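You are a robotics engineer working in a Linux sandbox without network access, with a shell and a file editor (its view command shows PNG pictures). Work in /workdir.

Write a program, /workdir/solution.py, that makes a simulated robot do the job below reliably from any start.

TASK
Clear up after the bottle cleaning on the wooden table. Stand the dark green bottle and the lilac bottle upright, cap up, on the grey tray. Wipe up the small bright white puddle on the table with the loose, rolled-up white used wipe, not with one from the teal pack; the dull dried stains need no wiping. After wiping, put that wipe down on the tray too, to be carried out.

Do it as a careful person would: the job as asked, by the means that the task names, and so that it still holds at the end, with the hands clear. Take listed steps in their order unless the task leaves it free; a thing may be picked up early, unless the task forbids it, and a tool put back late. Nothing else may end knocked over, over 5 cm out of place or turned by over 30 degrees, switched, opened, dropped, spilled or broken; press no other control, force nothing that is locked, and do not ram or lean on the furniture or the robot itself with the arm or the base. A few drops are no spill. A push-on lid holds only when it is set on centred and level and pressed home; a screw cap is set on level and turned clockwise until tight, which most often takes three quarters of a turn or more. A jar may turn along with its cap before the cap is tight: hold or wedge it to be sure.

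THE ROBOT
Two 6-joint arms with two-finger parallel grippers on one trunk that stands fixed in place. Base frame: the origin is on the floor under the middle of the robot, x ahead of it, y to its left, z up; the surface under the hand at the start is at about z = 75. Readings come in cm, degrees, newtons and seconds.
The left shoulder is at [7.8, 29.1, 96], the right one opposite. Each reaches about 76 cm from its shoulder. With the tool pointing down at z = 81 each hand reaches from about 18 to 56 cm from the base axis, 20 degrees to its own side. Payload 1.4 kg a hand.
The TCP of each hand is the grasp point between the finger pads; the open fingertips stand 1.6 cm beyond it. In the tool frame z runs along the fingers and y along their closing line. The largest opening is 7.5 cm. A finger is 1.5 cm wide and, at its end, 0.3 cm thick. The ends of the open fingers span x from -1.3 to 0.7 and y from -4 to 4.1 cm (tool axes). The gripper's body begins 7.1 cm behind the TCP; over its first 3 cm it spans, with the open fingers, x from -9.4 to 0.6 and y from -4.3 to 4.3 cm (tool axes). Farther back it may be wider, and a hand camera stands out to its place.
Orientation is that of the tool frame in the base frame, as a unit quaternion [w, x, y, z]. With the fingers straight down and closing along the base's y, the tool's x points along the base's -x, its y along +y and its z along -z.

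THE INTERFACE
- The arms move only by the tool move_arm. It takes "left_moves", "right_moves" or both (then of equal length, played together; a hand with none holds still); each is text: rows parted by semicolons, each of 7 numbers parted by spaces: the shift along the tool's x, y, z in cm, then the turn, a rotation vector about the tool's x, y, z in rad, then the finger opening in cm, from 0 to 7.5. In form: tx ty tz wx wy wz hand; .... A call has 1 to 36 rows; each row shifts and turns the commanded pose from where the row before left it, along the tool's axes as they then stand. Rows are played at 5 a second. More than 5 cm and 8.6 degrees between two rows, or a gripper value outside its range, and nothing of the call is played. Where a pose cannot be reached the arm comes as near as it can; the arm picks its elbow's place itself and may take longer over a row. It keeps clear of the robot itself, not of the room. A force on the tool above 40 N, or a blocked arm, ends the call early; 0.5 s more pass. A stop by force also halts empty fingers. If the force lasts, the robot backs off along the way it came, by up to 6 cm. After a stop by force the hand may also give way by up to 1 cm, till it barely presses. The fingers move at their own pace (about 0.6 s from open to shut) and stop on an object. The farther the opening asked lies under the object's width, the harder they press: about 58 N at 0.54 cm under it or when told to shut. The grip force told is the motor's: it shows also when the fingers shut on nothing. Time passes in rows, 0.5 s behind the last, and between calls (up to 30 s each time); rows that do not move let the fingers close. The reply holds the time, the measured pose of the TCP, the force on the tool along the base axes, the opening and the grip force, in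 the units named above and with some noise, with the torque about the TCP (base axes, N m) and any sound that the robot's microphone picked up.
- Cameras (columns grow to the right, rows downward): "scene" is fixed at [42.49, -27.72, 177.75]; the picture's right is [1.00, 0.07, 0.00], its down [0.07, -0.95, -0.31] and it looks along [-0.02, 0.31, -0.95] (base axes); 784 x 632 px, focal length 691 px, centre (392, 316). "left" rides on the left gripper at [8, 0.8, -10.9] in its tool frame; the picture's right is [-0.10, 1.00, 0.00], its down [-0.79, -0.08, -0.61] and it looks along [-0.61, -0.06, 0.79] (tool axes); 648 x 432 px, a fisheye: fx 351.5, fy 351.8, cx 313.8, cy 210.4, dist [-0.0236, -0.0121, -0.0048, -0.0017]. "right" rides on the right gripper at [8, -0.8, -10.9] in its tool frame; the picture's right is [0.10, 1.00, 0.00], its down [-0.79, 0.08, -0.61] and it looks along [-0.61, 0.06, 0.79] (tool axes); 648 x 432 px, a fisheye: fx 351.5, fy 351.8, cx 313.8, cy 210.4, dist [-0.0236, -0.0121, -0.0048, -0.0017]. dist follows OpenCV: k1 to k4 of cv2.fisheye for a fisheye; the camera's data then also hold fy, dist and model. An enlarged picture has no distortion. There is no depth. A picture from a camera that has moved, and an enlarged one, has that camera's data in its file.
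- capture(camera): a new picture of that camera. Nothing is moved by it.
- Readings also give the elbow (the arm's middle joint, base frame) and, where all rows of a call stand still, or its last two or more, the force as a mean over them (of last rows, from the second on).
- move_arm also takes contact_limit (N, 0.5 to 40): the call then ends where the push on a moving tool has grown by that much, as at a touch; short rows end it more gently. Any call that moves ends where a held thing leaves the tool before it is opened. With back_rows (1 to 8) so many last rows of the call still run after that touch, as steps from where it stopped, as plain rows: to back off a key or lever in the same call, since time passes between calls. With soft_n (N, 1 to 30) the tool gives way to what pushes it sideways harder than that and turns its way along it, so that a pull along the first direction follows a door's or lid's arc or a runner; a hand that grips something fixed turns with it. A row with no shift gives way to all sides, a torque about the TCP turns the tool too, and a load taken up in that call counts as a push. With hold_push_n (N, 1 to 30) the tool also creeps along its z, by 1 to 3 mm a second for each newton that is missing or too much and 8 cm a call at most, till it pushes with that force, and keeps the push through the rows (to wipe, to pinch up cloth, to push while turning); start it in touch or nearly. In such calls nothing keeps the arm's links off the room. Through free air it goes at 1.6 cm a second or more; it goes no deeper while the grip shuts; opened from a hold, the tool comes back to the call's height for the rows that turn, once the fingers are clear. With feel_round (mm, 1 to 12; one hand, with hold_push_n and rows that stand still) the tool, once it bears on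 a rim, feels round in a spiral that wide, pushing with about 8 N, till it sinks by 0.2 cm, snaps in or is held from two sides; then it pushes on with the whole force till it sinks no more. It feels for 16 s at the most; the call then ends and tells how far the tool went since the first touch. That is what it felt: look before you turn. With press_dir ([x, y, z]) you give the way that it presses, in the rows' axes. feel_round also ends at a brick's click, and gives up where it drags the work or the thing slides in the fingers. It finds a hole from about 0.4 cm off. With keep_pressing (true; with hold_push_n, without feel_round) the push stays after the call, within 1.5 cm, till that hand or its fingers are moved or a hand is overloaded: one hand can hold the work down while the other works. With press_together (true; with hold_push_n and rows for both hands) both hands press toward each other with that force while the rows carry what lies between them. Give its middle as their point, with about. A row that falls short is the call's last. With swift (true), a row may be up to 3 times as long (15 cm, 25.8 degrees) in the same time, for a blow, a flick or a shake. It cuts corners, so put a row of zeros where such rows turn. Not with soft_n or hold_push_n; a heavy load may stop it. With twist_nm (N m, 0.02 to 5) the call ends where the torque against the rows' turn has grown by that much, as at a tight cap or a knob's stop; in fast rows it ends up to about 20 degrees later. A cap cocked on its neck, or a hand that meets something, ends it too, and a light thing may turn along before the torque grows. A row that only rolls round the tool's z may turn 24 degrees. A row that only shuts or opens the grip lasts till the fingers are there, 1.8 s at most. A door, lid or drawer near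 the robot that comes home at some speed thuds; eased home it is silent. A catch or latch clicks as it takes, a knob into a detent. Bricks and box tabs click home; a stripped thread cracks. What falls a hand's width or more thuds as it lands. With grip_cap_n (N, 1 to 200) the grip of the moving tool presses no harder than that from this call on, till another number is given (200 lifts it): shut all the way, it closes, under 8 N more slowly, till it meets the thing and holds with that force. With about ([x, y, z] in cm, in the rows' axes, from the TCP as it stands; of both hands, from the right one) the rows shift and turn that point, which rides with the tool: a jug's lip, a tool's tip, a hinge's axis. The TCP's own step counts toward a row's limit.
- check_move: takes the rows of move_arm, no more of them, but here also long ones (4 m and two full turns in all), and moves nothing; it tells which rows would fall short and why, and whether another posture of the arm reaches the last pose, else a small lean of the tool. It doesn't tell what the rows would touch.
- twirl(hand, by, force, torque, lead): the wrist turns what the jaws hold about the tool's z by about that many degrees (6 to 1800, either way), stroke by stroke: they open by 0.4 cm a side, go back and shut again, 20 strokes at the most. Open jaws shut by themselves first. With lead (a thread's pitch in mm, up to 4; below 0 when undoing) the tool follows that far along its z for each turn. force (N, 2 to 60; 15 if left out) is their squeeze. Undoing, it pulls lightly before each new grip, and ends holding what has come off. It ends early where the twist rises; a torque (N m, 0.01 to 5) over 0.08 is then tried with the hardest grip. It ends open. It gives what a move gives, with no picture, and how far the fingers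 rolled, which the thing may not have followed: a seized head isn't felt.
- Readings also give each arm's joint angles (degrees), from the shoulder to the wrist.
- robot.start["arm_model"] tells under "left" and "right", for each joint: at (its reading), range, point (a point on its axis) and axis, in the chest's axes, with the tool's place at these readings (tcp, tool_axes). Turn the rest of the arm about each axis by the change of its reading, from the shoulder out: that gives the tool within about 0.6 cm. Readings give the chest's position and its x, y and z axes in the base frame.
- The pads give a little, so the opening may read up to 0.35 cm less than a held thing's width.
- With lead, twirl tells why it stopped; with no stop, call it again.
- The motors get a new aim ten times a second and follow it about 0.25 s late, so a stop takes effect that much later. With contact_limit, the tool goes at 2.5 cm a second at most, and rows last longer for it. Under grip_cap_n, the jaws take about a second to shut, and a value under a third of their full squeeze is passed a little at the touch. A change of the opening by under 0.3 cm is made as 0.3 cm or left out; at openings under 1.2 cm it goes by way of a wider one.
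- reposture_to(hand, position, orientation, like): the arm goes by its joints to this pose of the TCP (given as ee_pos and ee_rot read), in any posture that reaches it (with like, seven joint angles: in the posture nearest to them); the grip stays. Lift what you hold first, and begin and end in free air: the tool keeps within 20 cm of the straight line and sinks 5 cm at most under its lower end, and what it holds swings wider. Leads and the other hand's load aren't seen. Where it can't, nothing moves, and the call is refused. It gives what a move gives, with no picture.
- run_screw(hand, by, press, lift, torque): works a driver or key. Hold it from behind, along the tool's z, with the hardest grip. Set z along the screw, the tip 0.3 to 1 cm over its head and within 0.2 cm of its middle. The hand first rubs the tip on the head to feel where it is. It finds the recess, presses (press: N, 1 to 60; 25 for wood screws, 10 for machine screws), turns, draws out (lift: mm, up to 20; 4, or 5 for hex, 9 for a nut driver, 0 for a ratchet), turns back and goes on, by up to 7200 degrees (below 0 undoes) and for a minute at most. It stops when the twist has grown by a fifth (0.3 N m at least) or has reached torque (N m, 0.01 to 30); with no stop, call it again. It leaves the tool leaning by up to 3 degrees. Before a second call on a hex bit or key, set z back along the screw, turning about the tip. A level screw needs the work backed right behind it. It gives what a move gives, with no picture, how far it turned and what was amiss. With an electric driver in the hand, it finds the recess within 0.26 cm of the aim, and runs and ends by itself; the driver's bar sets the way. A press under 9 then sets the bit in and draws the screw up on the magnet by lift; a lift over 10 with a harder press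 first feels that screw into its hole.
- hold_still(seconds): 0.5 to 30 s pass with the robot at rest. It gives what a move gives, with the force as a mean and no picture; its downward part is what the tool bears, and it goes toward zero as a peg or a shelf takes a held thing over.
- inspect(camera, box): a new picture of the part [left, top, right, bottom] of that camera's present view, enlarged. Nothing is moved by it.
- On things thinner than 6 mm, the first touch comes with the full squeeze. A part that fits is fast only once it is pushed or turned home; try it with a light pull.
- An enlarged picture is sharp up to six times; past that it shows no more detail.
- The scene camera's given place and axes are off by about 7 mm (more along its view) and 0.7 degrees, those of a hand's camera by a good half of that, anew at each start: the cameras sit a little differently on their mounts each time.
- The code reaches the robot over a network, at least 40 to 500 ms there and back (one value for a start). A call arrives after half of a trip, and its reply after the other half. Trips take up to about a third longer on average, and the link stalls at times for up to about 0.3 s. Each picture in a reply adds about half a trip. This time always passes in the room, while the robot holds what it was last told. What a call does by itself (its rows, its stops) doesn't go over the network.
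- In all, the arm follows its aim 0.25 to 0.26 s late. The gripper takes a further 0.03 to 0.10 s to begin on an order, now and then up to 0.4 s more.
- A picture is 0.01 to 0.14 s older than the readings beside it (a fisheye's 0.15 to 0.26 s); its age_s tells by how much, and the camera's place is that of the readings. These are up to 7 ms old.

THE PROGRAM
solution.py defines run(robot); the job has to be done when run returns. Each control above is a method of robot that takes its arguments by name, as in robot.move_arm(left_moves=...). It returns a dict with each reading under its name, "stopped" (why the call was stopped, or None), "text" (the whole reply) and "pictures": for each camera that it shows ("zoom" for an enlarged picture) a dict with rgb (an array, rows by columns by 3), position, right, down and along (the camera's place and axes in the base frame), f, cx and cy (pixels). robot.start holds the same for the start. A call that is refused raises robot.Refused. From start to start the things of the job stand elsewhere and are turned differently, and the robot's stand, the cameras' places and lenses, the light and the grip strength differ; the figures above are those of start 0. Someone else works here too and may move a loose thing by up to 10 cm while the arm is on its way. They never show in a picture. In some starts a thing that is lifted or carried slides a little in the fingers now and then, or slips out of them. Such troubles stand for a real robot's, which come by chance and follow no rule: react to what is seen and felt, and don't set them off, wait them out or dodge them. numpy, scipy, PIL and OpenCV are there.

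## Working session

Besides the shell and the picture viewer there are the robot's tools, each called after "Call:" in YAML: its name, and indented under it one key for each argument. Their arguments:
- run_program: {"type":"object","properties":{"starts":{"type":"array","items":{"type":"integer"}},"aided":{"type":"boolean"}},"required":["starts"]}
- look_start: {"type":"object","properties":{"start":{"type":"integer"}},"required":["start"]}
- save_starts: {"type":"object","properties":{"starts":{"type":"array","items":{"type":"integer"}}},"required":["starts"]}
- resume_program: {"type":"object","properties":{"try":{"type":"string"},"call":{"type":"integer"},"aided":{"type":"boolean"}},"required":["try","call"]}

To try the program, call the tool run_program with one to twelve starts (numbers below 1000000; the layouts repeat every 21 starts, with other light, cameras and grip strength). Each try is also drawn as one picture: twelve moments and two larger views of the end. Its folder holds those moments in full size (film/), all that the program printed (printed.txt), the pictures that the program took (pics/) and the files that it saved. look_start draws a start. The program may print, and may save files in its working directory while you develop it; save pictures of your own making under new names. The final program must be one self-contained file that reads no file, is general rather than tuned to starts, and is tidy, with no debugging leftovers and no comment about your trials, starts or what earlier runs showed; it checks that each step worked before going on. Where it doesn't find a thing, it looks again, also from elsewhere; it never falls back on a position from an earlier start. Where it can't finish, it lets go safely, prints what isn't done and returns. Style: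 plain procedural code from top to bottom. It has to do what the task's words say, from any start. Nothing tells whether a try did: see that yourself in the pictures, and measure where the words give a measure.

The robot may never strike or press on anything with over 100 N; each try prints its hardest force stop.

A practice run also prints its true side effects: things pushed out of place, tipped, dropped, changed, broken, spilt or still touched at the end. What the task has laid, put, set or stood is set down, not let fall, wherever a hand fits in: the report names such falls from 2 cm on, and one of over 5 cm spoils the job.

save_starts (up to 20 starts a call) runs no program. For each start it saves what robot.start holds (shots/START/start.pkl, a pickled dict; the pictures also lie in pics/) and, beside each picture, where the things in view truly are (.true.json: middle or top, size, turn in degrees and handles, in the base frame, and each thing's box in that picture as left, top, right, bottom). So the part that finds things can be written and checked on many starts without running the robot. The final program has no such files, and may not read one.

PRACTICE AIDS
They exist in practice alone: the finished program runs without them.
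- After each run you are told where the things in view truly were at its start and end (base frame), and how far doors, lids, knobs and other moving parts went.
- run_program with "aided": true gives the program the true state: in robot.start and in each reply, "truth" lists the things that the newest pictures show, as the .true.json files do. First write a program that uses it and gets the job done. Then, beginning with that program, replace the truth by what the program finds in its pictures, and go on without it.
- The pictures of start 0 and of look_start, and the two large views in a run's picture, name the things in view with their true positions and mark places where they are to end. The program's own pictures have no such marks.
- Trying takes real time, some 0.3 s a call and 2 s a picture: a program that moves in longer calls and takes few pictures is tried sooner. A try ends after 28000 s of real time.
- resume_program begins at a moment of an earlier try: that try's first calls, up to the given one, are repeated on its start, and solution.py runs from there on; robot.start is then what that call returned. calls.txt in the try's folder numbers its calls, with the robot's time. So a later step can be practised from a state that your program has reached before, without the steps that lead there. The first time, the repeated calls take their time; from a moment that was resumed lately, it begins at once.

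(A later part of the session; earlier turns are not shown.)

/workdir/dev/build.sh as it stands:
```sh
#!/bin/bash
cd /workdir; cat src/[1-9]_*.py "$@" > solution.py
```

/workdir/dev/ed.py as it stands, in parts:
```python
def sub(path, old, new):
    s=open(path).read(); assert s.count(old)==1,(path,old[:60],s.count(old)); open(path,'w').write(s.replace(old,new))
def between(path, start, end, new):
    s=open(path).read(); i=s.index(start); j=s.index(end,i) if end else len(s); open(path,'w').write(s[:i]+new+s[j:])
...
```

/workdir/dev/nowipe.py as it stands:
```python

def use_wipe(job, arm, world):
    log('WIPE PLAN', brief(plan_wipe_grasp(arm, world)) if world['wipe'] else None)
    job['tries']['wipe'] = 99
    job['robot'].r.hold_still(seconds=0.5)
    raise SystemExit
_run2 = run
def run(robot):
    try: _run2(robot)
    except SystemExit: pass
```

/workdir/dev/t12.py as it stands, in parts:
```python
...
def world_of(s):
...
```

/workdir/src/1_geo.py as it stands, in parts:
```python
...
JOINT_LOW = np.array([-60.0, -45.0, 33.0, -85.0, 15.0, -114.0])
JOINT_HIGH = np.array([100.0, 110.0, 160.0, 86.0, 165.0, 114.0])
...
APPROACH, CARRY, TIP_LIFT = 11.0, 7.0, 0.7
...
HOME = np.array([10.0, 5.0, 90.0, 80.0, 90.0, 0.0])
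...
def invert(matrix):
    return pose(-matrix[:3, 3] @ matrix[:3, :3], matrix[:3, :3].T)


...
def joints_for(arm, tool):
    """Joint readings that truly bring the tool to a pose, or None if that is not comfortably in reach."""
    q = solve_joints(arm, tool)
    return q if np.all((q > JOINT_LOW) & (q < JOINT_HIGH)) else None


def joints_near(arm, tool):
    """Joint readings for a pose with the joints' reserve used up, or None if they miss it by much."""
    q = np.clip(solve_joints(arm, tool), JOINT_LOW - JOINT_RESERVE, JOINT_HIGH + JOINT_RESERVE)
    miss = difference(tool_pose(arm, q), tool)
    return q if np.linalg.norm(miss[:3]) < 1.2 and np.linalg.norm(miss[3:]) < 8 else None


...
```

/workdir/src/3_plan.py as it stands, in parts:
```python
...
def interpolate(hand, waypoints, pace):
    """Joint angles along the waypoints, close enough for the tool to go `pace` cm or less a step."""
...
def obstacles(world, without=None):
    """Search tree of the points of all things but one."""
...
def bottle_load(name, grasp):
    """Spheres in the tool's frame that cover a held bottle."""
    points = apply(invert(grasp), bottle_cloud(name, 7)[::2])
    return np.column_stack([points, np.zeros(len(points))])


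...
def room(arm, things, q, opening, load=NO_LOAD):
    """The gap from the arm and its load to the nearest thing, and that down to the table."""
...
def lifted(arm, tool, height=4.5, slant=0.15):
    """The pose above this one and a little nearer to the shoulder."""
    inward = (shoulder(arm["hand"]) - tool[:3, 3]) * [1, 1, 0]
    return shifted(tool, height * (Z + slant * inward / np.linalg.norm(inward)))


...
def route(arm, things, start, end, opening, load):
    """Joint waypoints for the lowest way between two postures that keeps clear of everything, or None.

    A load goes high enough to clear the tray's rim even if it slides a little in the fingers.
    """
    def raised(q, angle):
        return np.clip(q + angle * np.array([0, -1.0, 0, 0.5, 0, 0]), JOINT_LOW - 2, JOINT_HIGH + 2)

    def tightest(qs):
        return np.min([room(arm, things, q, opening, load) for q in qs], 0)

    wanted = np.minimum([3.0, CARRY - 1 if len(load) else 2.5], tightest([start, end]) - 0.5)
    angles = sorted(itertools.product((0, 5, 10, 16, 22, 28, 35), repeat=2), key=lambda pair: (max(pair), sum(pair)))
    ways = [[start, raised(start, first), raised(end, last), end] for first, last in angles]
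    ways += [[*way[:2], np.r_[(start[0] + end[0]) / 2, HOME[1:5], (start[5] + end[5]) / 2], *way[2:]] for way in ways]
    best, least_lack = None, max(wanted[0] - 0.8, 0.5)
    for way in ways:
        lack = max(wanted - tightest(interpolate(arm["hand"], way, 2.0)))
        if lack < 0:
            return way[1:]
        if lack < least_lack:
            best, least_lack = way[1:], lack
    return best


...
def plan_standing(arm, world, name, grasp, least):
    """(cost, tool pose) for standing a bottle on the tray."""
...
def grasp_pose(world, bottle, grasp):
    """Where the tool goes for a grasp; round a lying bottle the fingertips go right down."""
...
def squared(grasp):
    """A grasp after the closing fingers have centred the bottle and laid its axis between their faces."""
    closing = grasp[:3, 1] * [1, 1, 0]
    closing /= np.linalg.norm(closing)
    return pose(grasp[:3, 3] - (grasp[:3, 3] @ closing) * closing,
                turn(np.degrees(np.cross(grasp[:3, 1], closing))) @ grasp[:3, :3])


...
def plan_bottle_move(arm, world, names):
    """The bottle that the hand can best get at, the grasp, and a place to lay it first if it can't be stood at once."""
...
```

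```bash
cd /workdir && python - <<'E'
import sys; sys.path.insert(0,'dev')
from ed import *
print(open('dev/ed.py').read())
E
cat > dev/t27.py <<'E'
import sys; sys.path.insert(0,'dev'); from t12 import *
for s in (0,1,2,5,9,16):
    arm,W,pud=world_of(s); W['puddle']=None
    names=['green','lilac']
    while names:
        n,G,place=plan_bottle_move(arm,W,names); names.remove(n)
        B=W['bottles'][n]; T=grasp_pose(W,B,G); H=squared(invert(B)@T)
        c,Pl=plan_standing(arm,W,n,H,1.0)
        q0=joints_near(arm,lifted(arm,T,CARRY)); q1=joints_for(arm,lifted(arm,Pl,CARRY))
        way=route(arm,obstacles(W,n),q0,q1,6,bottle_load(n,H))
        for w in ([q1],way):
            r=np.array([room(arm,obstacles(W,n),q,6,bottle_load(n,H)) for q in interpolate('left',[q0,*w],5.0)])
            print(s,n,'gap',r[:,0].round(0).astype(int),'h',r[:,1].round(0).astype(int))
        W['bottles'][n]=Pl@invert(H)
E
python dev/t27.py 2>&1 | tail -50
```

```text
def sub(path, old, new):
    s=open(path).read(); assert s.count(old)==1,(path,old[:60],s.count(old)); open(path,'w').write(s.replace(old,new))
def between(path, start, end, new):
    s=open(path).read(); i=s.index(start); j=s.index(end,i) if end else len(s); open(path,'w').write(s[:i]+new+s[j:])
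G,S,P,A='src/1_geo.py','src/2_see.py','src/3_plan.py','src/4_act.py'

0 lilac gap [10  8  6  5  5  5  6  6  8  9  8  8  8] h [7 8 8 8 8 9 9 9 8 8 8 8 7]
0 lilac gap [10  8  6  5  5  5  6  6  8  9  8  8  8] h [7 8 8 8 8 9 9 9 8 8 8 8 7]
0 green gap [7 7 5 4 3 2 1 0 1 0 0 1 1 3 4 6 7 8] h [7 6 5 4 3 2 2 1 1 0 0 1 1 2 3 4 5 7]
0 green gap [7 7 7 7 7 7 6 5 5 5 5 5 6 7 8 8 8 8 8 8] h [ 7 11 11 10  9  8  8  7  7  7  7  7  8  9 10 12 14 16 12  7]
1 lilac gap [6 5 4 4 4 5 6 6 4 2 2 1 2 2 3 5 7 8 8 8 8 8 7 6 7] h [7 6 6 5 5 5 4 4 4 4 4 4 4 4 4 4 4 4 4 5 5 6 6 7 7]
1 lilac gap [6 8 7 7 6 6 7 8 7 6 5 5 5 5 5 6 8 9 9 9 9 8 8 8 8 7] h [ 7  9  9  8  8  8  7  7  7  7  7  7  7  7  7  7  7  8  8  8  9  9 10 10 11  7]
1 green gap [7 5 4 3 2 2 1 1 1 2 3 4 5 7 7 7 8 8 8 8] h [7 6 6 5 4 4 3 2 2 2 1 1 1 2 2 3 3 5 6 7]
1 green gap [7 7 7 7 7 7 7 6 6 6 6 7 8 8 8 8 9 9 9 9 9 9 8] h [ 7 11 11 10 10  9  9  8  8  8  8  8  8  8  9  9 10 11 13 14 16 12  7]
2 lilac gap [9 9 9 9 8 8 7 7 7 7 7 7 7 6 5 4 4 4 5 5 7 8 8] h [7 7 7 6 6 6 6 6 6 6 6 6 6 6 6 6 6 7 7 7 7 7 7]
2 lilac gap [9 9 9 9 8 8 7 7 7 7 7 7 7 6 5 4 4 4 5 5 7 8 8] h [7 7 7 6 6 6 6 6 6 6 6 6 6 6 6 6 6 7 7 7 7 7 7]
2 green gap [7 7 7 7 7 7 7 7 7 6 6 5 5 4 4 3 3 2 2 2 3 3 4 5 7] h [7 7 7 7 7 7 7 7 6 6 6 5 5 5 5 4 4 4 4 5 5 5 6 7 7]
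2 green gap [7 7 7 7 7 7 7 7 7 7 7 7 6 6 6 5 5 5 5 6 6 7 8 8 8 7] h [ 7  7  8  8  8  8  8  8  8  8  8  7  7  7  7  7  7  7  8  8  9  9 10 11 12  7]
5 green gap [6 6 6 6 6 6 6 5 5 5 4 4 4 4 5 5 6 7 7 7 7 7 7 7 7 7 7 6] h [7 7 7 7 7 7 7 7 7 7 6 6 6 6 5 5 5 5 4 4 4 5 5 5 5 6 7 7]
5 green gap [6 6 6 7 7 7 7 6 6 6 6 6 6 6 7 7 7 7 7 7 7 7 7 7 7 7 7 7 6] h [ 7  7  8  8  8  8  8  8  8  8  8  8  8  8  7  7  7  7  7  8  8  8  8  9 10 10 11 12  7]
5 lilac gap [7 6 5 5 5 6 6 7 8 9 9 8 7 6 5 5 5 5 5 5 6] h [7 7 7 7 7 7 7 7 7 7 7 7 7 7 7 7 7 7 7 7 7]
5 lilac gap [7 6 5 5 5 6 6 7 8 9 9 8 7 6 5 5 5 5 5 5 6] h [7 7 7 7 7 7 7 7 7 7 7 7 7 7 7 7 7 7 7 7 7]
9 lilac gap [7 7 7 7 8 8 6 5 4 4 4 4 4 5 6 7 7 7 6] h [7 7 7 6 6 6 6 6 6 6 6 6 6 7 7 7 7 7 7]
9 lilac gap [7 7 7 7 8 8 6 5 4 4 4 4 4 5 6 7 7 7 6] h [7 7 7 6 6 6 6 6 6 6 6 6 6 7 7 7 7 7 7]
9 green gap [7 7 7 7 7 7 7 7 7 7 6 5 5 4 4 3 3 2 2 2 3 3 4 5 7] h [7 7 7 7 7 7 7 7 6 6 6 5 5 5 5 4 4 4 4 5 5 5 6 7 7]
9 green gap [7 7 7 7 7 7 7 7 7 7 7 7 7 6 6 6 5 5 5 6 6 7 8 8 8 7] h [ 7  7  8  8  8  8  8  8  8  8  8  7  7  7  7  7  7  7  8  8  9  9 10 11 12  7]
16 green gap [4 3 3 2 2 3 3 3 4 4 5 5 5 4 4 4 4 5 5 6 7 8 8 8 8 8 8 8 7 7 6] h [7 7 7 7 7 7 7 8 7 7 7 7 7 6 6 6 5 5 5 5 4 4 4 4 4 5 5 5 6 7 7]
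16 green gap [4 3 3 3 4 3 3 3 3 4 4 5 6 8 8 8 7 7 7 8 8 8 8 8 8 8 8 8 8 7 6] h [ 7 12 13 13 13 13 13 13 13 12 12 12 11 11 10 10  9  9  8  8  7  7  7  6  6  6  6  6  7  7  7]
16 lilac gap [ 9 10 10 10  8  7  6  6  6  6  7  9] h [7 7 7 8 8 8 8 8 8 8 8 7]
16 lilac gap [ 9 10 10 10  8  7  6  6  6  6  7  9] h [7 7 7 8 8 8 8 8 8 8 8 7]
```

```bash
cd /workdir && python - <<'E'
import sys; sys.path.insert(0,'dev')
from ed import *
sub(P,'''    best, least_lack = None, max(wanted[0] - 0.8, 0.5)
    for way in ways:
''','''    bows = [[raised(start + share * (end - start), 4 * share * (1 - share) * angle) for share in np.arange(6) / 6] + [end]
            for angle in range(0, 13, 2)]
    best, least_lack = None, max(wanted[0] - 0.8, 0.5)
    for way in bows + ways:
''')
E
grep -n "def raised" -A3 src/3_plan.py; dev/build.sh; python dev/t27.py 2>&1 | awk 'NR%2==0'
```

```text
111:    def raised(q, angle):
112-        return np.clip(q + angle * np.array([0, -1.0, 0, 0.5, 0, 0]), JOINT_LOW - 2, JOINT_HIGH + 2)
113-
114-    def tightest(qs):
0 lilac gap [10  8  6  5  5  5  6  6  8  9  8  8  8] h [7 8 8 8 8 9 9 9 8 8 8 8 7]
0 green gap [7 7 7 7 6 6 6 6 5 5 5 5 6 6 7 8 8 8] h [7 7 7 7 7 7 7 7 7 7 8 7 8 8 8 8 8 7]
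1 lilac gap [6 5 5 5 5 6 7 8 6 6 5 5 5 6 6 7 9 9 9 8 8 8 8 7 7] h [7 7 7 7 7 7 7 7 7 7 7 7 7 8 7 8 8 8 8 8 8 7 7 7 7]
1 green gap [7 6 6 5 5 5 5 5 5 5 6 7 8 8 8 8 8 8 8 8] h [7 7 7 7 7 7 7 7 7 6 6 6 6 6 6 6 7 7 7 7]
2 lilac gap [9 9 9 9 8 8 7 7 7 7 7 7 7 6 5 4 4 4 5 5 7 8 8] h [7 7 7 6 6 6 6 6 6 6 6 6 6 6 6 6 6 7 7 7 7 7 7]
2 green gap [7 7 7 7 7 7 7 7 7 7 7 7 7 7 6 6 5 5 5 5 5 5 6 7] h [7 8 8 9 9 9 9 9 9 9 9 9 8 8 8 7 7 7 7 7 7 7 7 7]
5 green gap [6 6 7 7 7 7 7 7 7 7 7 7 7 7 7 7 7 7 7 7 7 7 7 7 7 7 7 6] h [ 7  8  8  9  9  9 10 10 10 10 10  9  9  9  9  8  8  8  8  7  7  7  7  7  7  7  7  7]
5 lilac gap [7 6 5 5 5 6 6 7 8 9 9 8 7 6 5 5 5 5 5 5 6] h [7 7 7 7 7 7 7 7 7 7 7 7 7 7 7 7 7 7 7 7 7]
9 lilac gap [7 7 7 7 8 8 6 5 4 4 4 4 4 5 6 7 7 7 6] h [7 7 7 6 6 6 6 6 6 6 6 6 6 7 7 7 7 7 7]
9 green gap [7 7 7 7 7 7 7 7 7 7 7 7 7 7 6 6 5 5 5 5 5 5 6 7] h [7 8 8 9 9 9 9 9 9 9 9 9 8 8 8 7 7 7 7 7 7 7 7 7]
16 green gap [4 3 3 3 4 3 3 3 3 4 4 5 6 8 8 8 7 7 7 8 8 8 8 8 8 8 8 8 8 7 6] h [ 7 12 13 13 13 13 13 13 13 12 12 12 11 11 10 10  9  9  8  8  7  7  7  6  6  6  6  6  7  7  7]
16 lilac gap [ 9 10 10 10  8  7  6  6  6  6  7  9] h [7 7 7 8 8 8 8 8 8 8 8 7]
```

```bash
cd /workdir && python - <<'E'
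import sys; sys.path.insert(0,'dev')
from ed import *
between(P,'def route(','def swing_to','''def route(arm, things, start, end, opening, load):
    """Joint waypoints for the lowest way between two postures that keeps clear of everything, or None.

    A load goes high enough to clear the tray's rim even if it slides a little in the fingers.
    """
    def raised(q, angle):
        return np.clip(q + angle * np.array([0, -1.0, 0, 0.5, 0, 0]), JOINT_LOW - 2, JOINT_HIGH + 2)

    def tightest(qs):
        return np.min([room(arm, things, q, opening, load) for q in qs], 0)

    bows = [[raised(start + share * (end - start), 4 * share * (1 - share) * angle) for share in np.arange(1, 6) / 6]
            for angle in range(0, 13, 2)]
    angles = sorted(itertools.product((0, 5, 10, 16, 22, 28, 35), repeat=2), key=lambda pair: (max(pair), sum(pair)))
    arches = [[raised(start, first), raised(end, last)] for first, last in angles]
    home = np.r_[(start[0] + end[0]) / 2, HOME[1:5], (start[5] + end[5]) / 2]
    wanted = np.minimum([3.0, CARRY - 1 if len(load) else 2.5], tightest([start, end]) - 0.5)
    best, least_lack = None, max(wanted[0] - 0.8, 0.5)
    for way in bows + arches + [[first, home, last] for first, last in arches]:
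        lack = max(wanted - tightest(interpolate(arm["hand"], [start, *way, end], 2.0)))
        if lack < 0:
            return [*way, end]
        if lack < least_lack:
            best, least_lack = [*way, end], lack
    return best


''')
E
dev/build.sh; python dev/t27.py 2>&1 | awk 'NR%2==0' | head -4; time python dev/t26.py 0 21 jitter; dev/build.sh dev/log.py dev/nowipe.py
```

```text
0 lilac gap [10  8  6  5  5  5  6  6  8  9  8  8  8] h [7 8 8 8 8 9 9 9 8 8 8 8 7]
0 green gap [7 7 7 7 6 6 6 6 5 5 5 5 6 6 7 8 8 8] h [7 7 7 7 7 7 7 7 7 7 8 7 8 8 8 8 8 7]
1 lilac gap [6 5 5 5 5 6 7 8 6 6 5 5 5 6 6 7 9 9 9 8 8 8 8 7 7] h [7 7 7 7 7 7 7 7 7 7 7 7 7 8 7 8 8 8 8 8 8 7 7 7 7]
1 green gap [7 6 6 5 5 5 5 5 5 5 6 7 8 8 8 8 8 8 8 8] h [7 7 7 7 7 7 7 7 7 6 6 6 6 6 6 6 7 7 7 7]
4 L4 H7-15 green h9.0 lean70 [ 26 -28] c1.3 H7-7 lilac h10.0 lean45 [ 43 -14] c0.0 lay [ 33 -13] tilt15
9 L9 H6-7 lilac h11.0 lean35 [ 49 -12] c6.2 H7-22 green h9.0 lean70 [ 37 -29] c4.6 lay [ 39 -14] tilt15
real	0m33.334s
user	1m2.493s
sys	0m0.877s
```

Call:
run_program:
  starts: [39,40,41,42,43,44,46,47,51,58,72,79]
  aided: true

```text
start 39: the program ran to its end; ended at 233 s after 129 calls; force stops 0; side effects: none; picture: runs/021_start39/film.png
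truly, at the start (base frame, cm): dark green bottle middle [57.3, 19.1, 77.0], turned 166.0 degrees; tray top [41.4, -12.5, 75.4], turned -7.0 degrees; lilac bottle middle [52.0, 35.1, 82.3], turned 35.0 degrees; used wet wipe middle [32.0, 25.2, 75.9], its own corners [[27.1, 26.9, 76.6], [28.8, 25.8, 76.5], [29.5, 27.0, 75.1], [27.2, 28.1, 75.4]], 11% lying open; lilac bottle's flip lid middle [52.0, 35.1, 89.9], turned to -0.0 degrees (shut 0.0, open 150.0); bottle tray middle [41.4, -12.5, 76.1], turned -7.0 degrees; dark green bottle's flip lid middle [59.4, 27.1, 77.0], turned to -0.0 degrees (shut 0.0, open 150.0); dark red bottle's flip lid middle [68.6, 42.5, 91.2], turned to -0.0 degrees (shut 0.0, open 150.0); dark red bottle middle [68.6, 42.5, 83.0], turned -14.0 degrees
truly, at the end (base frame, cm): dark green bottle middle [53.4, -14.2, 83.4], turned 76.0 degrees; tray top [41.4, -12.5, 75.4], turned -7.0 degrees; lilac bottle middle [29.6, -20.1, 82.7], turned -17.0 degrees; used wet wipe middle [32.0, 25.2, 75.9], its own corners [[27.1, 26.9, 76.6], [28.8, 25.8, 76.5], [29.5, 27.0, 75.1], [27.2, 28.1, 75.4]], 11% lying open; lilac bottle's flip lid middle [29.6, -20.1, 90.3], turned to -0.0 degrees (shut 0.0, open 150.0); small trash bin middle [53.0, -45.0, 83.1], turned -60.0 degrees; dark green bottle's flip lid middle [53.4, -14.2, 91.6], turned to -0.0 degrees (shut 0.0, open 150.0); bottle tray middle [41.4, -12.5, 76.1], turned -7.0 degrees
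truly, parts that move: lilac bottle's flip lid turns from 0 (shut) to 150 (open) degrees: -0 at the start, -0 to -0 on the way, -0 at the end; dark green bottle's flip lid turns from 0 (shut) to 150 (open) degrees: -0 at the start, -0 to -0 on the way, -0 at the end; dark red bottle's flip lid turns from 0 (shut) to 150 (open) degrees: -0 at the start, -0 to -0 on the way, -0 at the end; white bottle's flip lid turns from 0 (shut) to 150 (open) degrees: -0 at the start, -0 to -0 on the way, -0 at the end; beige bottle's flip lid turns from 0 (shut) to 150 (open) degrees: -0 at the start, -0 to -0 on the way, -0 at the end

start 40: the program ran to its end; ended at 176 s after 131 calls; force stops 0; side effects: none; picture: runs/021_start40/film.png
truly, at the start (base frame, cm): dark green bottle middle [57.3, 24.1, 77.0], turned 166.0 degrees; tray top [42.4, -9.2, 75.4], turned -177.0 degrees; lilac bottle middle [46.3, 47.3, 82.3], turned -60.0 degrees; used wet wipe middle [32.0, 30.2, 75.9], its own corners [[27.1, 31.9, 76.6], [28.8, 30.8, 76.5], [29.5, 32.0, 75.1], [27.2, 33.1, 75.4]], 11% lying open; lilac bottle's flip lid middle [46.3, 47.3, 89.9], turned to -0.0 degrees (shut 0.0, open 150.0); bottle tray middle [42.4, -9.2, 76.1], turned -177.0 degrees; dark green bottle's flip lid middle [59.4, 32.1, 77.0], turned to -0.0 degrees (shut 0.0, open 150.0); dark red bottle's flip lid middle [68.6, 47.5, 91.2], turned to -0.0 degrees (shut 0.0, open 150.0); dark red bottle middle [68.6, 47.5, 83.0], turned -14.0 degrees
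truly, at the end (base frame, cm): dark green bottle middle [29.3, -19.9, 83.4], turned 1.0 degrees; tray top [42.4, -9.2, 75.4], turned -177.0 degrees; lilac bottle middle [51.4, -4.0, 82.7], turned -136.0 degrees; used wet wipe middle [32.0, 30.2, 75.9], its own corners [[27.1, 31.9, 76.6], [28.8, 30.8, 76.5], [29.5, 32.0, 75.1], [27.2, 33.1, 75.4]], 11% lying open; dark green bottle's flip lid middle [29.3, -19.9, 91.6], turned to -0.0 degrees (shut 0.0, open 150.0); small trash bin middle [53.0, -40.0, 83.1], turned -60.0 degrees
truly, parts that move: lilac bottle's flip lid turns from 0 (shut) to 150 (open) degrees: -0 at the start, -0 to -0 on the way, -0 at the end; dark green bottle's flip lid turns from 0 (shut) to 150 (open) degrees: -0 at the start, -0 to -0 on the way, -0 at the end; dark red bottle's flip lid turns from 0 (shut) to 150 (open) degrees: -0 at the start, -0 to -0 on the way, -0 at the end; white bottle's flip lid turns from 0 (shut) to 150 (open) degrees: -0 at the start, -0 to -0 on the way, -0 at the end

start 41: the program ran to its end; ended at 215 s after 129 calls; force stops 0; side effects: none; picture: runs/021_start41/film.png
truly, at the start (base frame, cm): dark green bottle middle [57.3, 14.1, 77.0], turned 166.0 degrees; tray top [47.4, -19.3, 75.4], turned -5.0 degrees; lilac bottle middle [50.3, 32.8, 82.3], turned 167.0 degrees; used wet wipe middle [32.0, 20.2, 75.9], its own corners [[27.1, 21.9, 76.6], [28.8, 20.8, 76.5], [29.5, 22.0, 75.1], [27.2, 23.1, 75.4]], 11% lying open; lilac bottle's flip lid middle [50.3, 32.8, 89.9], turned to -0.0 degrees (shut 0.0, open 150.0); bottle tray middle [47.4, -19.3, 76.1], turned -5.0 degrees; dark green bottle's flip lid middle [59.4, 22.1, 77.0], turned to -0.0 degrees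 (shut 0.0, open 150.0)
truly, at the end (base frame, cm): dark green bottle middle [56.5, -17.4, 83.4], turned 75.0 degrees; tray top [47.4, -19.3, 75.4], turned -5.0 degrees; lilac bottle middle [36.2, -24.4, 82.7], turned 29.0 degrees; used wet wipe middle [32.0, 20.2, 75.9], its own corners [[27.1, 21.9, 76.6], [28.8, 20.8, 76.5], [29.5, 22.0, 75.1], [27.2, 23.1, 75.4]], 11% lying open; lilac bottle's flip lid middle [36.2, -24.4, 90.3], turned to -0.0 degrees (shut 0.0, open 150.0); small trash bin middle [53.0, -50.0, 83.1], turned -60.0 degrees; dark green bottle's flip lid middle [56.6, -17.4, 91.6], turned to -0.0 degrees (shut 0.0, open 150.0); bottle tray middle [47.4, -19.3, 76.1], turned -5.0 degrees
truly, parts that move: lilac bottle's flip lid turns from 0 (shut) to 150 (open) degrees: -0 at the start, -0 to -0 on the way, -0 at the end; dark green bottle's flip lid turns from 0 (shut) to 150 (open) degrees: -0 at the start, -0 to -0 on the way, -0 at the end; dark red bottle's flip lid turns from 0 (shut) to 150 (open) degrees: -0 at the start, -0 to -0 on the way, -0 at the end; white bottle's flip lid turns from 0 (shut) to 150 (open) degrees: -0 at the start, -0 to -0 on the way, -0 at the end; beige bottle's flip lid turns from 0 (shut) to 150 (open) degrees: -0 at the start, -0 to -0 on the way, -0 at the end

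start 42: the program ran to its end; ended at 168 s after 133 calls; force stops 0; side effects: none; picture: runs/021_start42/film.png
truly, at the start (base frame, cm): dark green bottle middle [57.3, 14.1, 77.0], turned 166.0 degrees; tray top [45.1, -17.4, 75.4], turned -174.0 degrees; lilac bottle middle [48.8, 26.8, 82.3], turned 83.0 degrees; used wet wipe middle [32.0, 20.2, 75.9], its own corners [[27.1, 21.9, 76.6], [28.8, 20.8, 76.5], [29.5, 22.0, 75.1], [27.2, 23.1, 75.4]], 11% lying open; lilac bottle's flip lid middle [48.8, 26.8, 89.9], turned to -0.0 degrees (shut 0.0, open 150.0); bottle tray middle [45.1, -17.4, 76.1], turned -174.0 degrees; dark green bottle's flip lid middle [59.4, 22.1, 77.0], turned to -0.0 degrees (shut 0.0, open 150.0)
truly, at the end (base frame, cm): dark green bottle middle [56.1, -13.7, 83.4], turned 89.0 degrees; tray top [45.1, -17.4, 75.4], turned -173.0 degrees; lilac bottle middle [35.2, -25.3, 82.7], turned 29.0 degrees; used wet wipe middle [32.0, 20.2, 75.9], its own corners [[27.1, 21.9, 76.6], [28.8, 20.8, 76.5], [29.5, 22.0, 75.1], [27.2, 23.1, 75.4]], 11% lying open; lilac bottle's flip lid middle [35.2, -25.3, 90.3], turned to -0.0 degrees (shut 0.0, open 150.0); small trash bin middle [53.0, -50.0, 83.1], turned -60.0 degrees; bottle tray middle [45.1, -17.4, 76.1], turned -173.0 degrees
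truly, parts that move: lilac bottle's flip lid turns from 0 (shut) to 150 (open) degrees: -0 at the start, -0 to -0 on the way, -0 at the end; dark green bottle's flip lid turns from 0 (shut) to 150 (open) degrees: -0 at the start, -0 to -0 on the way, -0 at the end; dark red bottle's flip lid turns from 0 (shut) to 150 (open) degrees: -0 at the start, -0 to -0 on the way, -0 at the end; white bottle's flip lid turns from 0 (shut) to 150 (open) degrees: -0 at the start, -0 to -0 on the way, -0 at the end; beige bottle's flip lid turns from 0 (shut) to 150 (open) degrees: -0 at the start, -0 to -0 on the way, -0 at the end

start 43: the program ran to its end; ended at 183 s after 124 calls; force stops 0; side effects: none; picture: runs/021_start43/film.png
truly, at the start (base frame, cm): dark green bottle middle [57.3, 19.1, 77.0], turned 166.0 degrees; tray top [42.3, -8.3, 75.4], turned 177.0 degrees; lilac bottle middle [41.8, 27.7, 82.3], turned 165.0 degrees; used wet wipe middle [32.0, 25.2, 75.9], its own corners [[27.1, 26.9, 76.6], [28.8, 25.8, 76.5], [29.5, 27.0, 75.1], [27.2, 28.1, 75.4]], 11% lying open; lilac bottle's flip lid middle [41.8, 27.7, 89.9], turned to -0.0 degrees (shut 0.0, open 150.0); bottle tray middle [42.3, -8.3, 76.1], turned 177.0 degrees; dark green bottle's flip lid middle [59.4, 27.1, 77.0], turned to -0.0 degrees (shut 0.0, open 150.0); dark red bottle's flip lid middle [68.6, 42.5, 91.2], turned to -0.0 degrees (shut 0.0, open 150.0)
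truly, at the end (base frame, cm): dark green bottle middle [28.1, -16.7, 83.4], turned -14.0 degrees; tray top [42.3, -8.3, 75.4], turned 177.0 degrees; lilac bottle middle [45.8, -3.5, 82.7], turned 164.0 degrees; used wet wipe middle [32.0, 25.2, 75.9], its own corners [[27.1, 26.9, 76.6], [28.8, 25.8, 76.5], [29.5, 27.0, 75.1], [27.2, 28.1, 75.4]], 11% lying open; dark green bottle's flip lid middle [28.1, -16.7, 91.6], turned to -0.0 degrees (shut 0.0, open 150.0); small trash bin middle [53.0, -45.0, 83.1], turned -60.0 degrees
truly, parts that move: lilac bottle's flip lid turns from 0 (shut) to 150 (open) degrees: -0 at the start, -0 to -0 on the way, -0 at the end; dark green bottle's flip lid turns from 0 (shut) to 150 (open) degrees: -0 at the start, -0 to -0 on the way, -0 at the end; dark red bottle's flip lid turns from 0 (shut) to 150 (open) degrees: -0 at the start, -0 to -0 on the way, -0 at the end; white bottle's flip lid turns from 0 (shut) to 150 (open) degrees: -0 at the start, -0 to -0 on the way, -0 at the end

start 44: the program ran to its end; ended at 207 s after 146 calls; force stops 0; side effects: none; picture: runs/021_start44/film.png
truly, at the start (base frame, cm): dark green bottle middle [57.3, 14.1, 77.0], turned 166.0 degrees; tray top [40.0, -20.0, 75.4], turned 0.0 degrees; lilac bottle middle [45.5, 31.6, 82.3], turned 177.0 degrees; used wet wipe middle [32.0, 20.2, 75.9], its own corners [[27.1, 21.9, 76.6], [28.8, 20.8, 76.5], [29.5, 22.0, 75.1], [27.2, 23.1, 75.4]], 11% lying open; lilac bottle's flip lid middle [45.5, 31.6, 89.9], turned to -0.0 degrees (shut 0.0, open 150.0); bottle tray middle [40.0, -20.0, 76.1], turned 0.0 degrees; dark green bottle's flip lid middle [59.4, 22.1, 77.0], turned to -0.0 degrees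 (shut 0.0, open 150.0); dark red bottle's flip lid middle [68.6, 37.5, 91.2], turned to -0.0 degrees (shut 0.0, open 150.0); dark red bottle middle [68.6, 37.5, 83.0], turned -14.0 degrees
truly, at the end (base frame, cm): dark green bottle middle [54.1, -11.7, 83.4], turned 16.0 degrees; tray top [40.0, -20.0, 75.4], turned 0.0 degrees; lilac bottle middle [40.0, -11.4, 82.7], turned 103.0 degrees; used wet wipe middle [32.0, 20.2, 75.9], its own corners [[27.1, 21.9, 76.6], [28.8, 20.8, 76.5], [29.5, 22.0, 75.1], [27.2, 23.1, 75.4]], 11% lying open; lilac bottle's flip lid middle [40.0, -11.4, 90.3], turned to -0.0 degrees (shut 0.0, open 150.0); small trash bin middle [53.0, -50.0, 83.1], turned -60.0 degrees; bottle tray middle [40.0, -20.0, 76.1], turned 0.0 degrees
truly, parts that move: lilac bottle's flip lid turns from 0 (shut) to 150 (open) degrees: -0 at the start, -0 to -0 on the way, -0 at the end; dark green bottle's flip lid turns from 0 (shut) to 150 (open) degrees: -0 at the start, -0 to -0 on the way, -0 at the end; dark red bottle's flip lid turns from 0 (shut) to 150 (open) degrees: -0 at the start, -0 to -0 on the way, -0 at the end; white bottle's flip lid turns from 0 (shut) to 150 (open) degrees: -0 at the start, -0 to -0 on the way, -0 at the end
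Trouble: no grasp is found for the green or lilac bottle

start 46: the program ran to its end; ended at 197 s after 128 calls; force stops 0; side effects: none; picture: runs/021_start46/film.png
truly, at the start (base frame, cm): dark green bottle middle [57.3, 14.1, 77.0], turned 166.0 degrees; tray top [40.0, -20.0, 75.4], turned 0.0 degrees; lilac bottle middle [45.7, 12.6, 82.3], turned -87.0 degrees; used wet wipe middle [32.0, 20.2, 75.9], its own corners [[27.1, 21.9, 76.6], [28.8, 20.8, 76.5], [29.5, 22.0, 75.1], [27.2, 23.1, 75.4]], 11% lying open; lilac bottle's flip lid middle [45.7, 12.6, 89.9], turned to -0.0 degrees (shut 0.0, open 150.0); dark green bottle's flip lid middle [59.4, 22.1, 77.0], turned to -0.0 degrees (shut 0.0, open 150.0); bottle tray middle [40.0, -20.0, 76.1], turned 0.0 degrees; dark red bottle's flip lid middle [68.6, 37.5, 91.2], turned to -0.0 degrees (shut 0.0, open 150.0); dark red bottle middle [68.6, 37.5, 83.0], turned -14.0 degrees
truly, at the end (base frame, cm): dark green bottle middle [28.9, -29.2, 83.4], turned -16.0 degrees; tray top [40.0, -20.0, 75.4], turned 0.0 degrees; lilac bottle middle [43.2, -14.9, 82.7], turned -149.0 degrees; used wet wipe middle [32.0, 20.2, 75.9], its own corners [[27.1, 21.9, 76.6], [28.8, 20.8, 76.5], [29.5, 22.0, 75.1], [27.2, 23.1, 75.4]], 11% lying open; dark green bottle's flip lid middle [28.9, -29.3, 91.6], turned to -0.0 degrees (shut 0.0, open 150.0); lilac bottle's flip lid middle [43.2, -14.9, 90.3], turned to -0.0 degrees (shut 0.0, open 150.0); small trash bin middle [53.0, -50.0, 83.1], turned -60.0 degrees; bottle tray middle [40.0, -20.0, 76.1], turned 0.0 degrees
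truly, parts that move: lilac bottle's flip lid turns from 0 (shut) to 150 (open) degrees: -0 at the start, -0 to -0 on the way, -0 at the end; dark green bottle's flip lid turns from 0 (shut) to 150 (open) degrees: -0 at the start, -0 to -0 on the way, -0 at the end; dark red bottle's flip lid turns from 0 (shut) to 150 (open) degrees: -0 at the start, -0 to -0 on the way, -0 at the end; white bottle's flip lid turns from 0 (shut) to 150 (open) degrees: -0 at the start, -0 to -0 on the way, -0 at the end

start 47: the program ran to its end; ended at 176 s after 136 calls; force stops 0; side effects: none; picture: runs/021_start47/film.png
truly, at the start (base frame, cm): dark green bottle middle [57.3, 9.1, 77.0], turned 166.0 degrees; tray top [40.0, -25.0, 75.4], turned 0.0 degrees; lilac bottle middle [40.9, 20.8, 82.3], turned -20.0 degrees; used wet wipe middle [32.0, 15.2, 75.9], its own corners [[27.1, 16.9, 76.6], [28.8, 15.8, 76.5], [29.5, 17.0, 75.1], [27.2, 18.1, 75.4]], 11% lying open; lilac bottle's flip lid middle [40.9, 20.8, 89.9], turned to -0.0 degrees (shut 0.0, open 150.0); bottle tray middle [40.0, -25.0, 76.1], turned 0.0 degrees; dark green bottle's flip lid middle [59.4, 17.1, 77.0], turned to -0.0 degrees (shut 0.0, open 150.0); dark red bottle's flip lid middle [68.6, 32.5, 91.2], turned to -0.0 degrees (shut 0.0, open 150.0)
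truly, at the end (base frame, cm): dark green bottle middle [29.4, -34.3, 83.4], turned 0.0 degrees; tray top [40.0, -25.0, 75.4], turned 0.0 degrees; lilac bottle middle [43.3, -17.1, 82.7], turned -151.0 degrees; used wet wipe middle [32.0, 15.2, 75.9], its own corners [[27.1, 16.9, 76.6], [28.8, 15.8, 76.5], [29.5, 17.0, 75.1], [27.2, 18.1, 75.4]], 11% lying open; dark green bottle's flip lid middle [29.4, -34.3, 91.6], turned to -0.0 degrees (shut 0.0, open 150.0); lilac bottle's flip lid middle [43.3, -17.1, 90.3], turned to -0.0 degrees (shut 0.0, open 150.0); bottle tray middle [40.0, -25.0, 76.1], turned 0.0 degrees; small trash bin middle [53.0, -55.0, 83.1], turned -60.0 degrees
truly, parts that move: lilac bottle's flip lid turns from 0 (shut) to 150 (open) degrees: -0 at the start, -0 to -0 on the way, -0 at the end; dark green bottle's flip lid turns from 0 (shut) to 150 (open) degrees: -0 at the start, -0 to -0 on the way, -0 at the end; dark red bottle's flip lid turns from 0 (shut) to 150 (open) degrees: -0 at the start, -0 to -0 on the way, -0 at the end; white bottle's flip lid turns from 0 (shut) to 150 (open) degrees: -0 at the start, -0 to -0 on the way, -0 at the end

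start 51: the program ran to its end; ended at 190 s after 146 calls; force stops 0; side effects: none; picture: runs/021_start51/film.png
truly, at the start (base frame, cm): dark green bottle middle [57.3, 14.1, 77.0], turned 166.0 degrees; tray top [51.5, -20.9, 75.4], turned 179.0 degrees; lilac bottle middle [47.0, 15.0, 82.3], turned 150.0 degrees; used wet wipe middle [32.0, 20.2, 75.9], its own corners [[27.1, 21.9, 76.6], [28.8, 20.8, 76.5], [29.5, 22.0, 75.1], [27.2, 23.1, 75.4]], 11% lying open; lilac bottle's flip lid middle [47.0, 15.0, 89.9], turned to -0.0 degrees (shut 0.0, open 150.0); bottle tray middle [51.5, -20.9, 76.1], turned 179.0 degrees; dark red bottle's flip lid middle [68.6, 37.5, 91.2], turned to -0.0 degrees (shut 0.0, open 150.0); dark red bottle middle [68.6, 37.5, 83.0], turned -14.0 degrees
truly, at the end (base frame, cm): dark green bottle middle [43.4, -29.9, 83.4], turned 32.0 degrees; tray top [51.5, -20.9, 75.4], turned 179.0 degrees; lilac bottle middle [48.9, -12.1, 82.7], turned 40.0 degrees; used wet wipe middle [32.0, 20.2, 75.9], its own corners [[27.1, 21.9, 76.6], [28.8, 20.8, 76.5], [29.5, 22.0, 75.1], [27.2, 23.1, 75.4]], 11% lying open; dark green bottle's flip lid middle [43.4, -29.9, 91.6], turned to -0.0 degrees (shut 0.0, open 150.0); small trash bin middle [53.0, -50.0, 83.1], turned -60.0 degrees; lilac bottle's flip lid middle [48.9, -12.1, 90.3], turned to -0.0 degrees (shut 0.0, open 150.0)
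truly, parts that move: lilac bottle's flip lid turns from 0 (shut) to 150 (open) degrees: -0 at the start, -0 to -0 on the way, -0 at the end; dark red bottle's flip lid turns from 0 (shut) to 150 (open) degrees: -0 at the start, -0 to -0 on the way, -0 at the end; dark green bottle's flip lid turns from 0 (shut) to 150 (open) degrees: -0 at the start, -0 to -0 on the way, -0 at the end; white bottle's flip lid turns from 0 (shut) to 150 (open) degrees: -0 at the start, -0 to -0 on the way, -0 at the end

start 58: the program ran to its end; ended at 176 s after 127 calls; force stops 0; side effects: none; picture: runs/021_start58/film.png
truly, at the start (base frame, cm): dark green bottle middle [44.7, 36.4, 77.0], turned -150.0 degrees; tray top [56.6, 0.0, 75.4], turned 45.0 degrees; lilac bottle middle [37.9, 29.5, 82.3], turned 132.0 degrees; used wet wipe middle [22.5, 22.7, 75.9], its own corners [[17.8, 20.5, 76.6], [19.8, 21.0, 76.5], [19.5, 22.3, 75.1], [17.1, 21.5, 75.4]], 11% lying open; lilac bottle's flip lid middle [37.9, 29.6, 89.9], turned to -0.0 degrees (shut 0.0, open 150.0); dark red bottle's flip lid middle [36.2, 60.8, 91.2], turned to -0.0 degrees (shut 0.0, open 150.0); dark green bottle's flip lid middle [40.5, 43.5, 77.0], turned to -0.0 degrees (shut 0.0, open 150.0); dark red bottle middle [36.1, 60.9, 83.0], turned 31.0 degrees; white bottle's flip lid middle [36.8, 76.1, 87.7], turned to -0.0 degrees (shut 0.0, open 150.0); white bottle middle [36.8, 76.1, 81.2], turned 39.0 degrees; bottle tray middle [56.6, 0.0, 76.1], turned 45.0 degrees
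truly, at the end (base frame, cm): dark green bottle middle [53.3, -12.7, 83.4], turned -3.0 degrees; tray top [56.6, 0.0, 75.4], turned 45.0 degrees; lilac bottle middle [54.5, 6.1, 82.7], turned 63.0 degrees; used wet wipe middle [22.5, 22.7, 75.9], its own corners [[17.8, 20.5, 76.6], [19.8, 21.0, 76.5], [19.5, 22.3, 75.1], [17.1, 21.5, 75.4]], 11% lying open; dark red bottle's flip lid middle [36.2, 60.8, 91.2], turned to -0.0 degrees (shut 0.0, open 150.0); dark red bottle middle [36.1, 60.9, 83.0], turned 31.0 degrees; white bottle's flip lid middle [36.8, 76.1, 87.7], turned to -0.0 degrees (shut 0.0, open 150.0); white bottle middle [36.8, 76.1, 81.2], turned 39.0 degrees; dark green bottle's flip lid middle [53.3, -12.7, 91.6], turned to -0.0 degrees (shut 0.0, open 150.0)
truly, parts that move: lilac bottle's flip lid turns from 0 (shut) to 150 (open) degrees: -0 at the start, -0 to -0 on the way, -0 at the end; dark red bottle's flip lid turns from 0 (shut) to 150 (open) degrees: -0 at the start, -0 to -0 on the way, -0 at the end; dark green bottle's flip lid turns from 0 (shut) to 150 (open) degrees: -0 at the start, -0 to -0 on the way, -0 at the end; white bottle's flip lid turns from 0 (shut) to 150 (open) degrees: -0 at the start, -0 to -0 on the way, -0 at the end

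start 72: the program ran to its end; ended at 213 s after 140 calls; force stops 0; side effects: none; picture: runs/021_start72/film.png
truly, at the start (base frame, cm): dark green bottle middle [57.3, 14.1, 77.0], turned 166.0 degrees; tray top [51.5, -20.9, 75.4], turned 179.0 degrees; lilac bottle middle [47.0, 15.0, 82.3], turned 150.0 degrees; used wet wipe middle [32.0, 20.2, 75.9], its own corners [[27.1, 21.9, 76.6], [28.8, 20.8, 76.5], [29.5, 22.0, 75.1], [27.2, 23.1, 75.4]], 11% lying open; lilac bottle's flip lid middle [47.0, 15.0, 89.9], turned to -0.0 degrees (shut 0.0, open 150.0); bottle tray middle [51.5, -20.9, 76.1], turned 179.0 degrees; dark green bottle's flip lid middle [59.4, 22.1, 77.0], turned to -0.0 degrees (shut 0.0, open 150.0)
truly, at the end (base frame, cm): dark green bottle middle [38.0, -29.6, 83.4], turned 16.0 degrees; tray top [51.5, -20.9, 75.4], turned 179.0 degrees; lilac bottle middle [48.8, -12.6, 82.7], turned 45.0 degrees; used wet wipe middle [32.0, 20.2, 75.9], its own corners [[27.1, 21.9, 76.6], [28.8, 20.8, 76.5], [29.5, 22.0, 75.1], [27.2, 23.1, 75.4]], 11% lying open; dark green bottle's flip lid middle [38.0, -29.6, 91.6], turned to -0.0 degrees (shut 0.0, open 150.0); small trash bin middle [53.0, -50.0, 83.1], turned -60.0 degrees; lilac bottle's flip lid middle [48.8, -12.6, 90.3], turned to -0.0 degrees (shut 0.0, open 150.0)
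truly, parts that move: lilac bottle's flip lid turns from 0 (shut) to 150 (open) degrees: -0 at the start, -0 to -0 on the way, -0 at the end; dark green bottle's flip lid turns from 0 (shut) to 150 (open) degrees: -0 at the start, -0 to -0 on the way, -0 at the end; dark red bottle's flip lid turns from 0 (shut) to 150 (open) degrees: -0 at the start, -0 to -0 on the way, -0 at the end; white bottle's flip lid turns from 0 (shut) to 150 (open) degrees: -0 at the start, -0 to -0 on the way, -0 at the end

start 79: the program ran to its end; ended at 187 s after 126 calls; force stops 0; side effects: none; picture: runs/021_start79/film.png
truly, at the start (base frame, cm): dark green bottle middle [44.7, 36.4, 77.0], turned -150.0 degrees; tray top [56.6, 0.0, 75.4], turned 45.0 degrees; lilac bottle middle [37.9, 29.5, 82.3], turned 132.0 degrees; used wet wipe middle [22.5, 22.7, 75.9], its own corners [[17.8, 20.5, 76.6], [19.8, 21.0, 76.5], [19.5, 22.3, 75.1], [17.1, 21.5, 75.4]], 11% lying open; lilac bottle's flip lid middle [37.9, 29.6, 89.9], turned to -0.0 degrees (shut 0.0, open 150.0); dark green bottle's flip lid middle [40.5, 43.5, 77.0], turned to -0.0 degrees (shut 0.0, open 150.0); dark red bottle's flip lid middle [36.2, 60.8, 91.2], turned to -0.0 degrees (shut 0.0, open 150.0); dark red bottle middle [36.1, 60.9, 83.0], turned 31.0 degrees; bottle tray middle [56.6, 0.0, 76.1], turned 45.0 degrees; white bottle's flip lid middle [36.8, 76.1, 87.7], turned to -0.0 degrees (shut 0.0, open 150.0)
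truly, at the end (base frame, cm): dark green bottle middle [53.1, -16.7, 83.4], turned -2.0 degrees; tray top [56.6, 0.0, 75.4], turned 45.0 degrees; lilac bottle middle [54.7, 6.0, 82.7], turned 63.0 degrees; used wet wipe middle [22.5, 22.7, 75.9], its own corners [[17.8, 20.5, 76.6], [19.8, 21.0, 76.5], [19.5, 22.3, 75.1], [17.1, 21.5, 75.4]], 11% lying open; dark red bottle's flip lid middle [36.2, 60.8, 91.2], turned to -0.0 degrees (shut 0.0, open 150.0); dark red bottle middle [36.1, 60.9, 83.0], turned 31.0 degrees; white bottle's flip lid middle [36.8, 76.1, 87.7], turned to -0.0 degrees (shut 0.0, open 150.0); dark green bottle's flip lid middle [53.1, -16.8, 91.6], turned to -0.0 degrees (shut 0.0, open 150.0); white bottle middle [36.8, 76.1, 81.2], turned 39.0 degrees
truly, parts that move: lilac bottle's flip lid turns from 0 (shut) to 150 (open) degrees: -0 at the start, -0 to -0 on the way, -0 at the end; dark green bottle's flip lid turns from 0 (shut) to 150 (open) degrees: -0 at the start, -0 to -0 on the way, -0 at the end; dark red bottle's flip lid turns from 0 (shut) to 150 (open) degrees: -0 at the start, -0 to -0 on the way, -0 at the end; white bottle's flip lid turns from 0 (shut) to 150 (open) degrees: -0 at the start, -0 to -0 on the way, -0 at the end
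```

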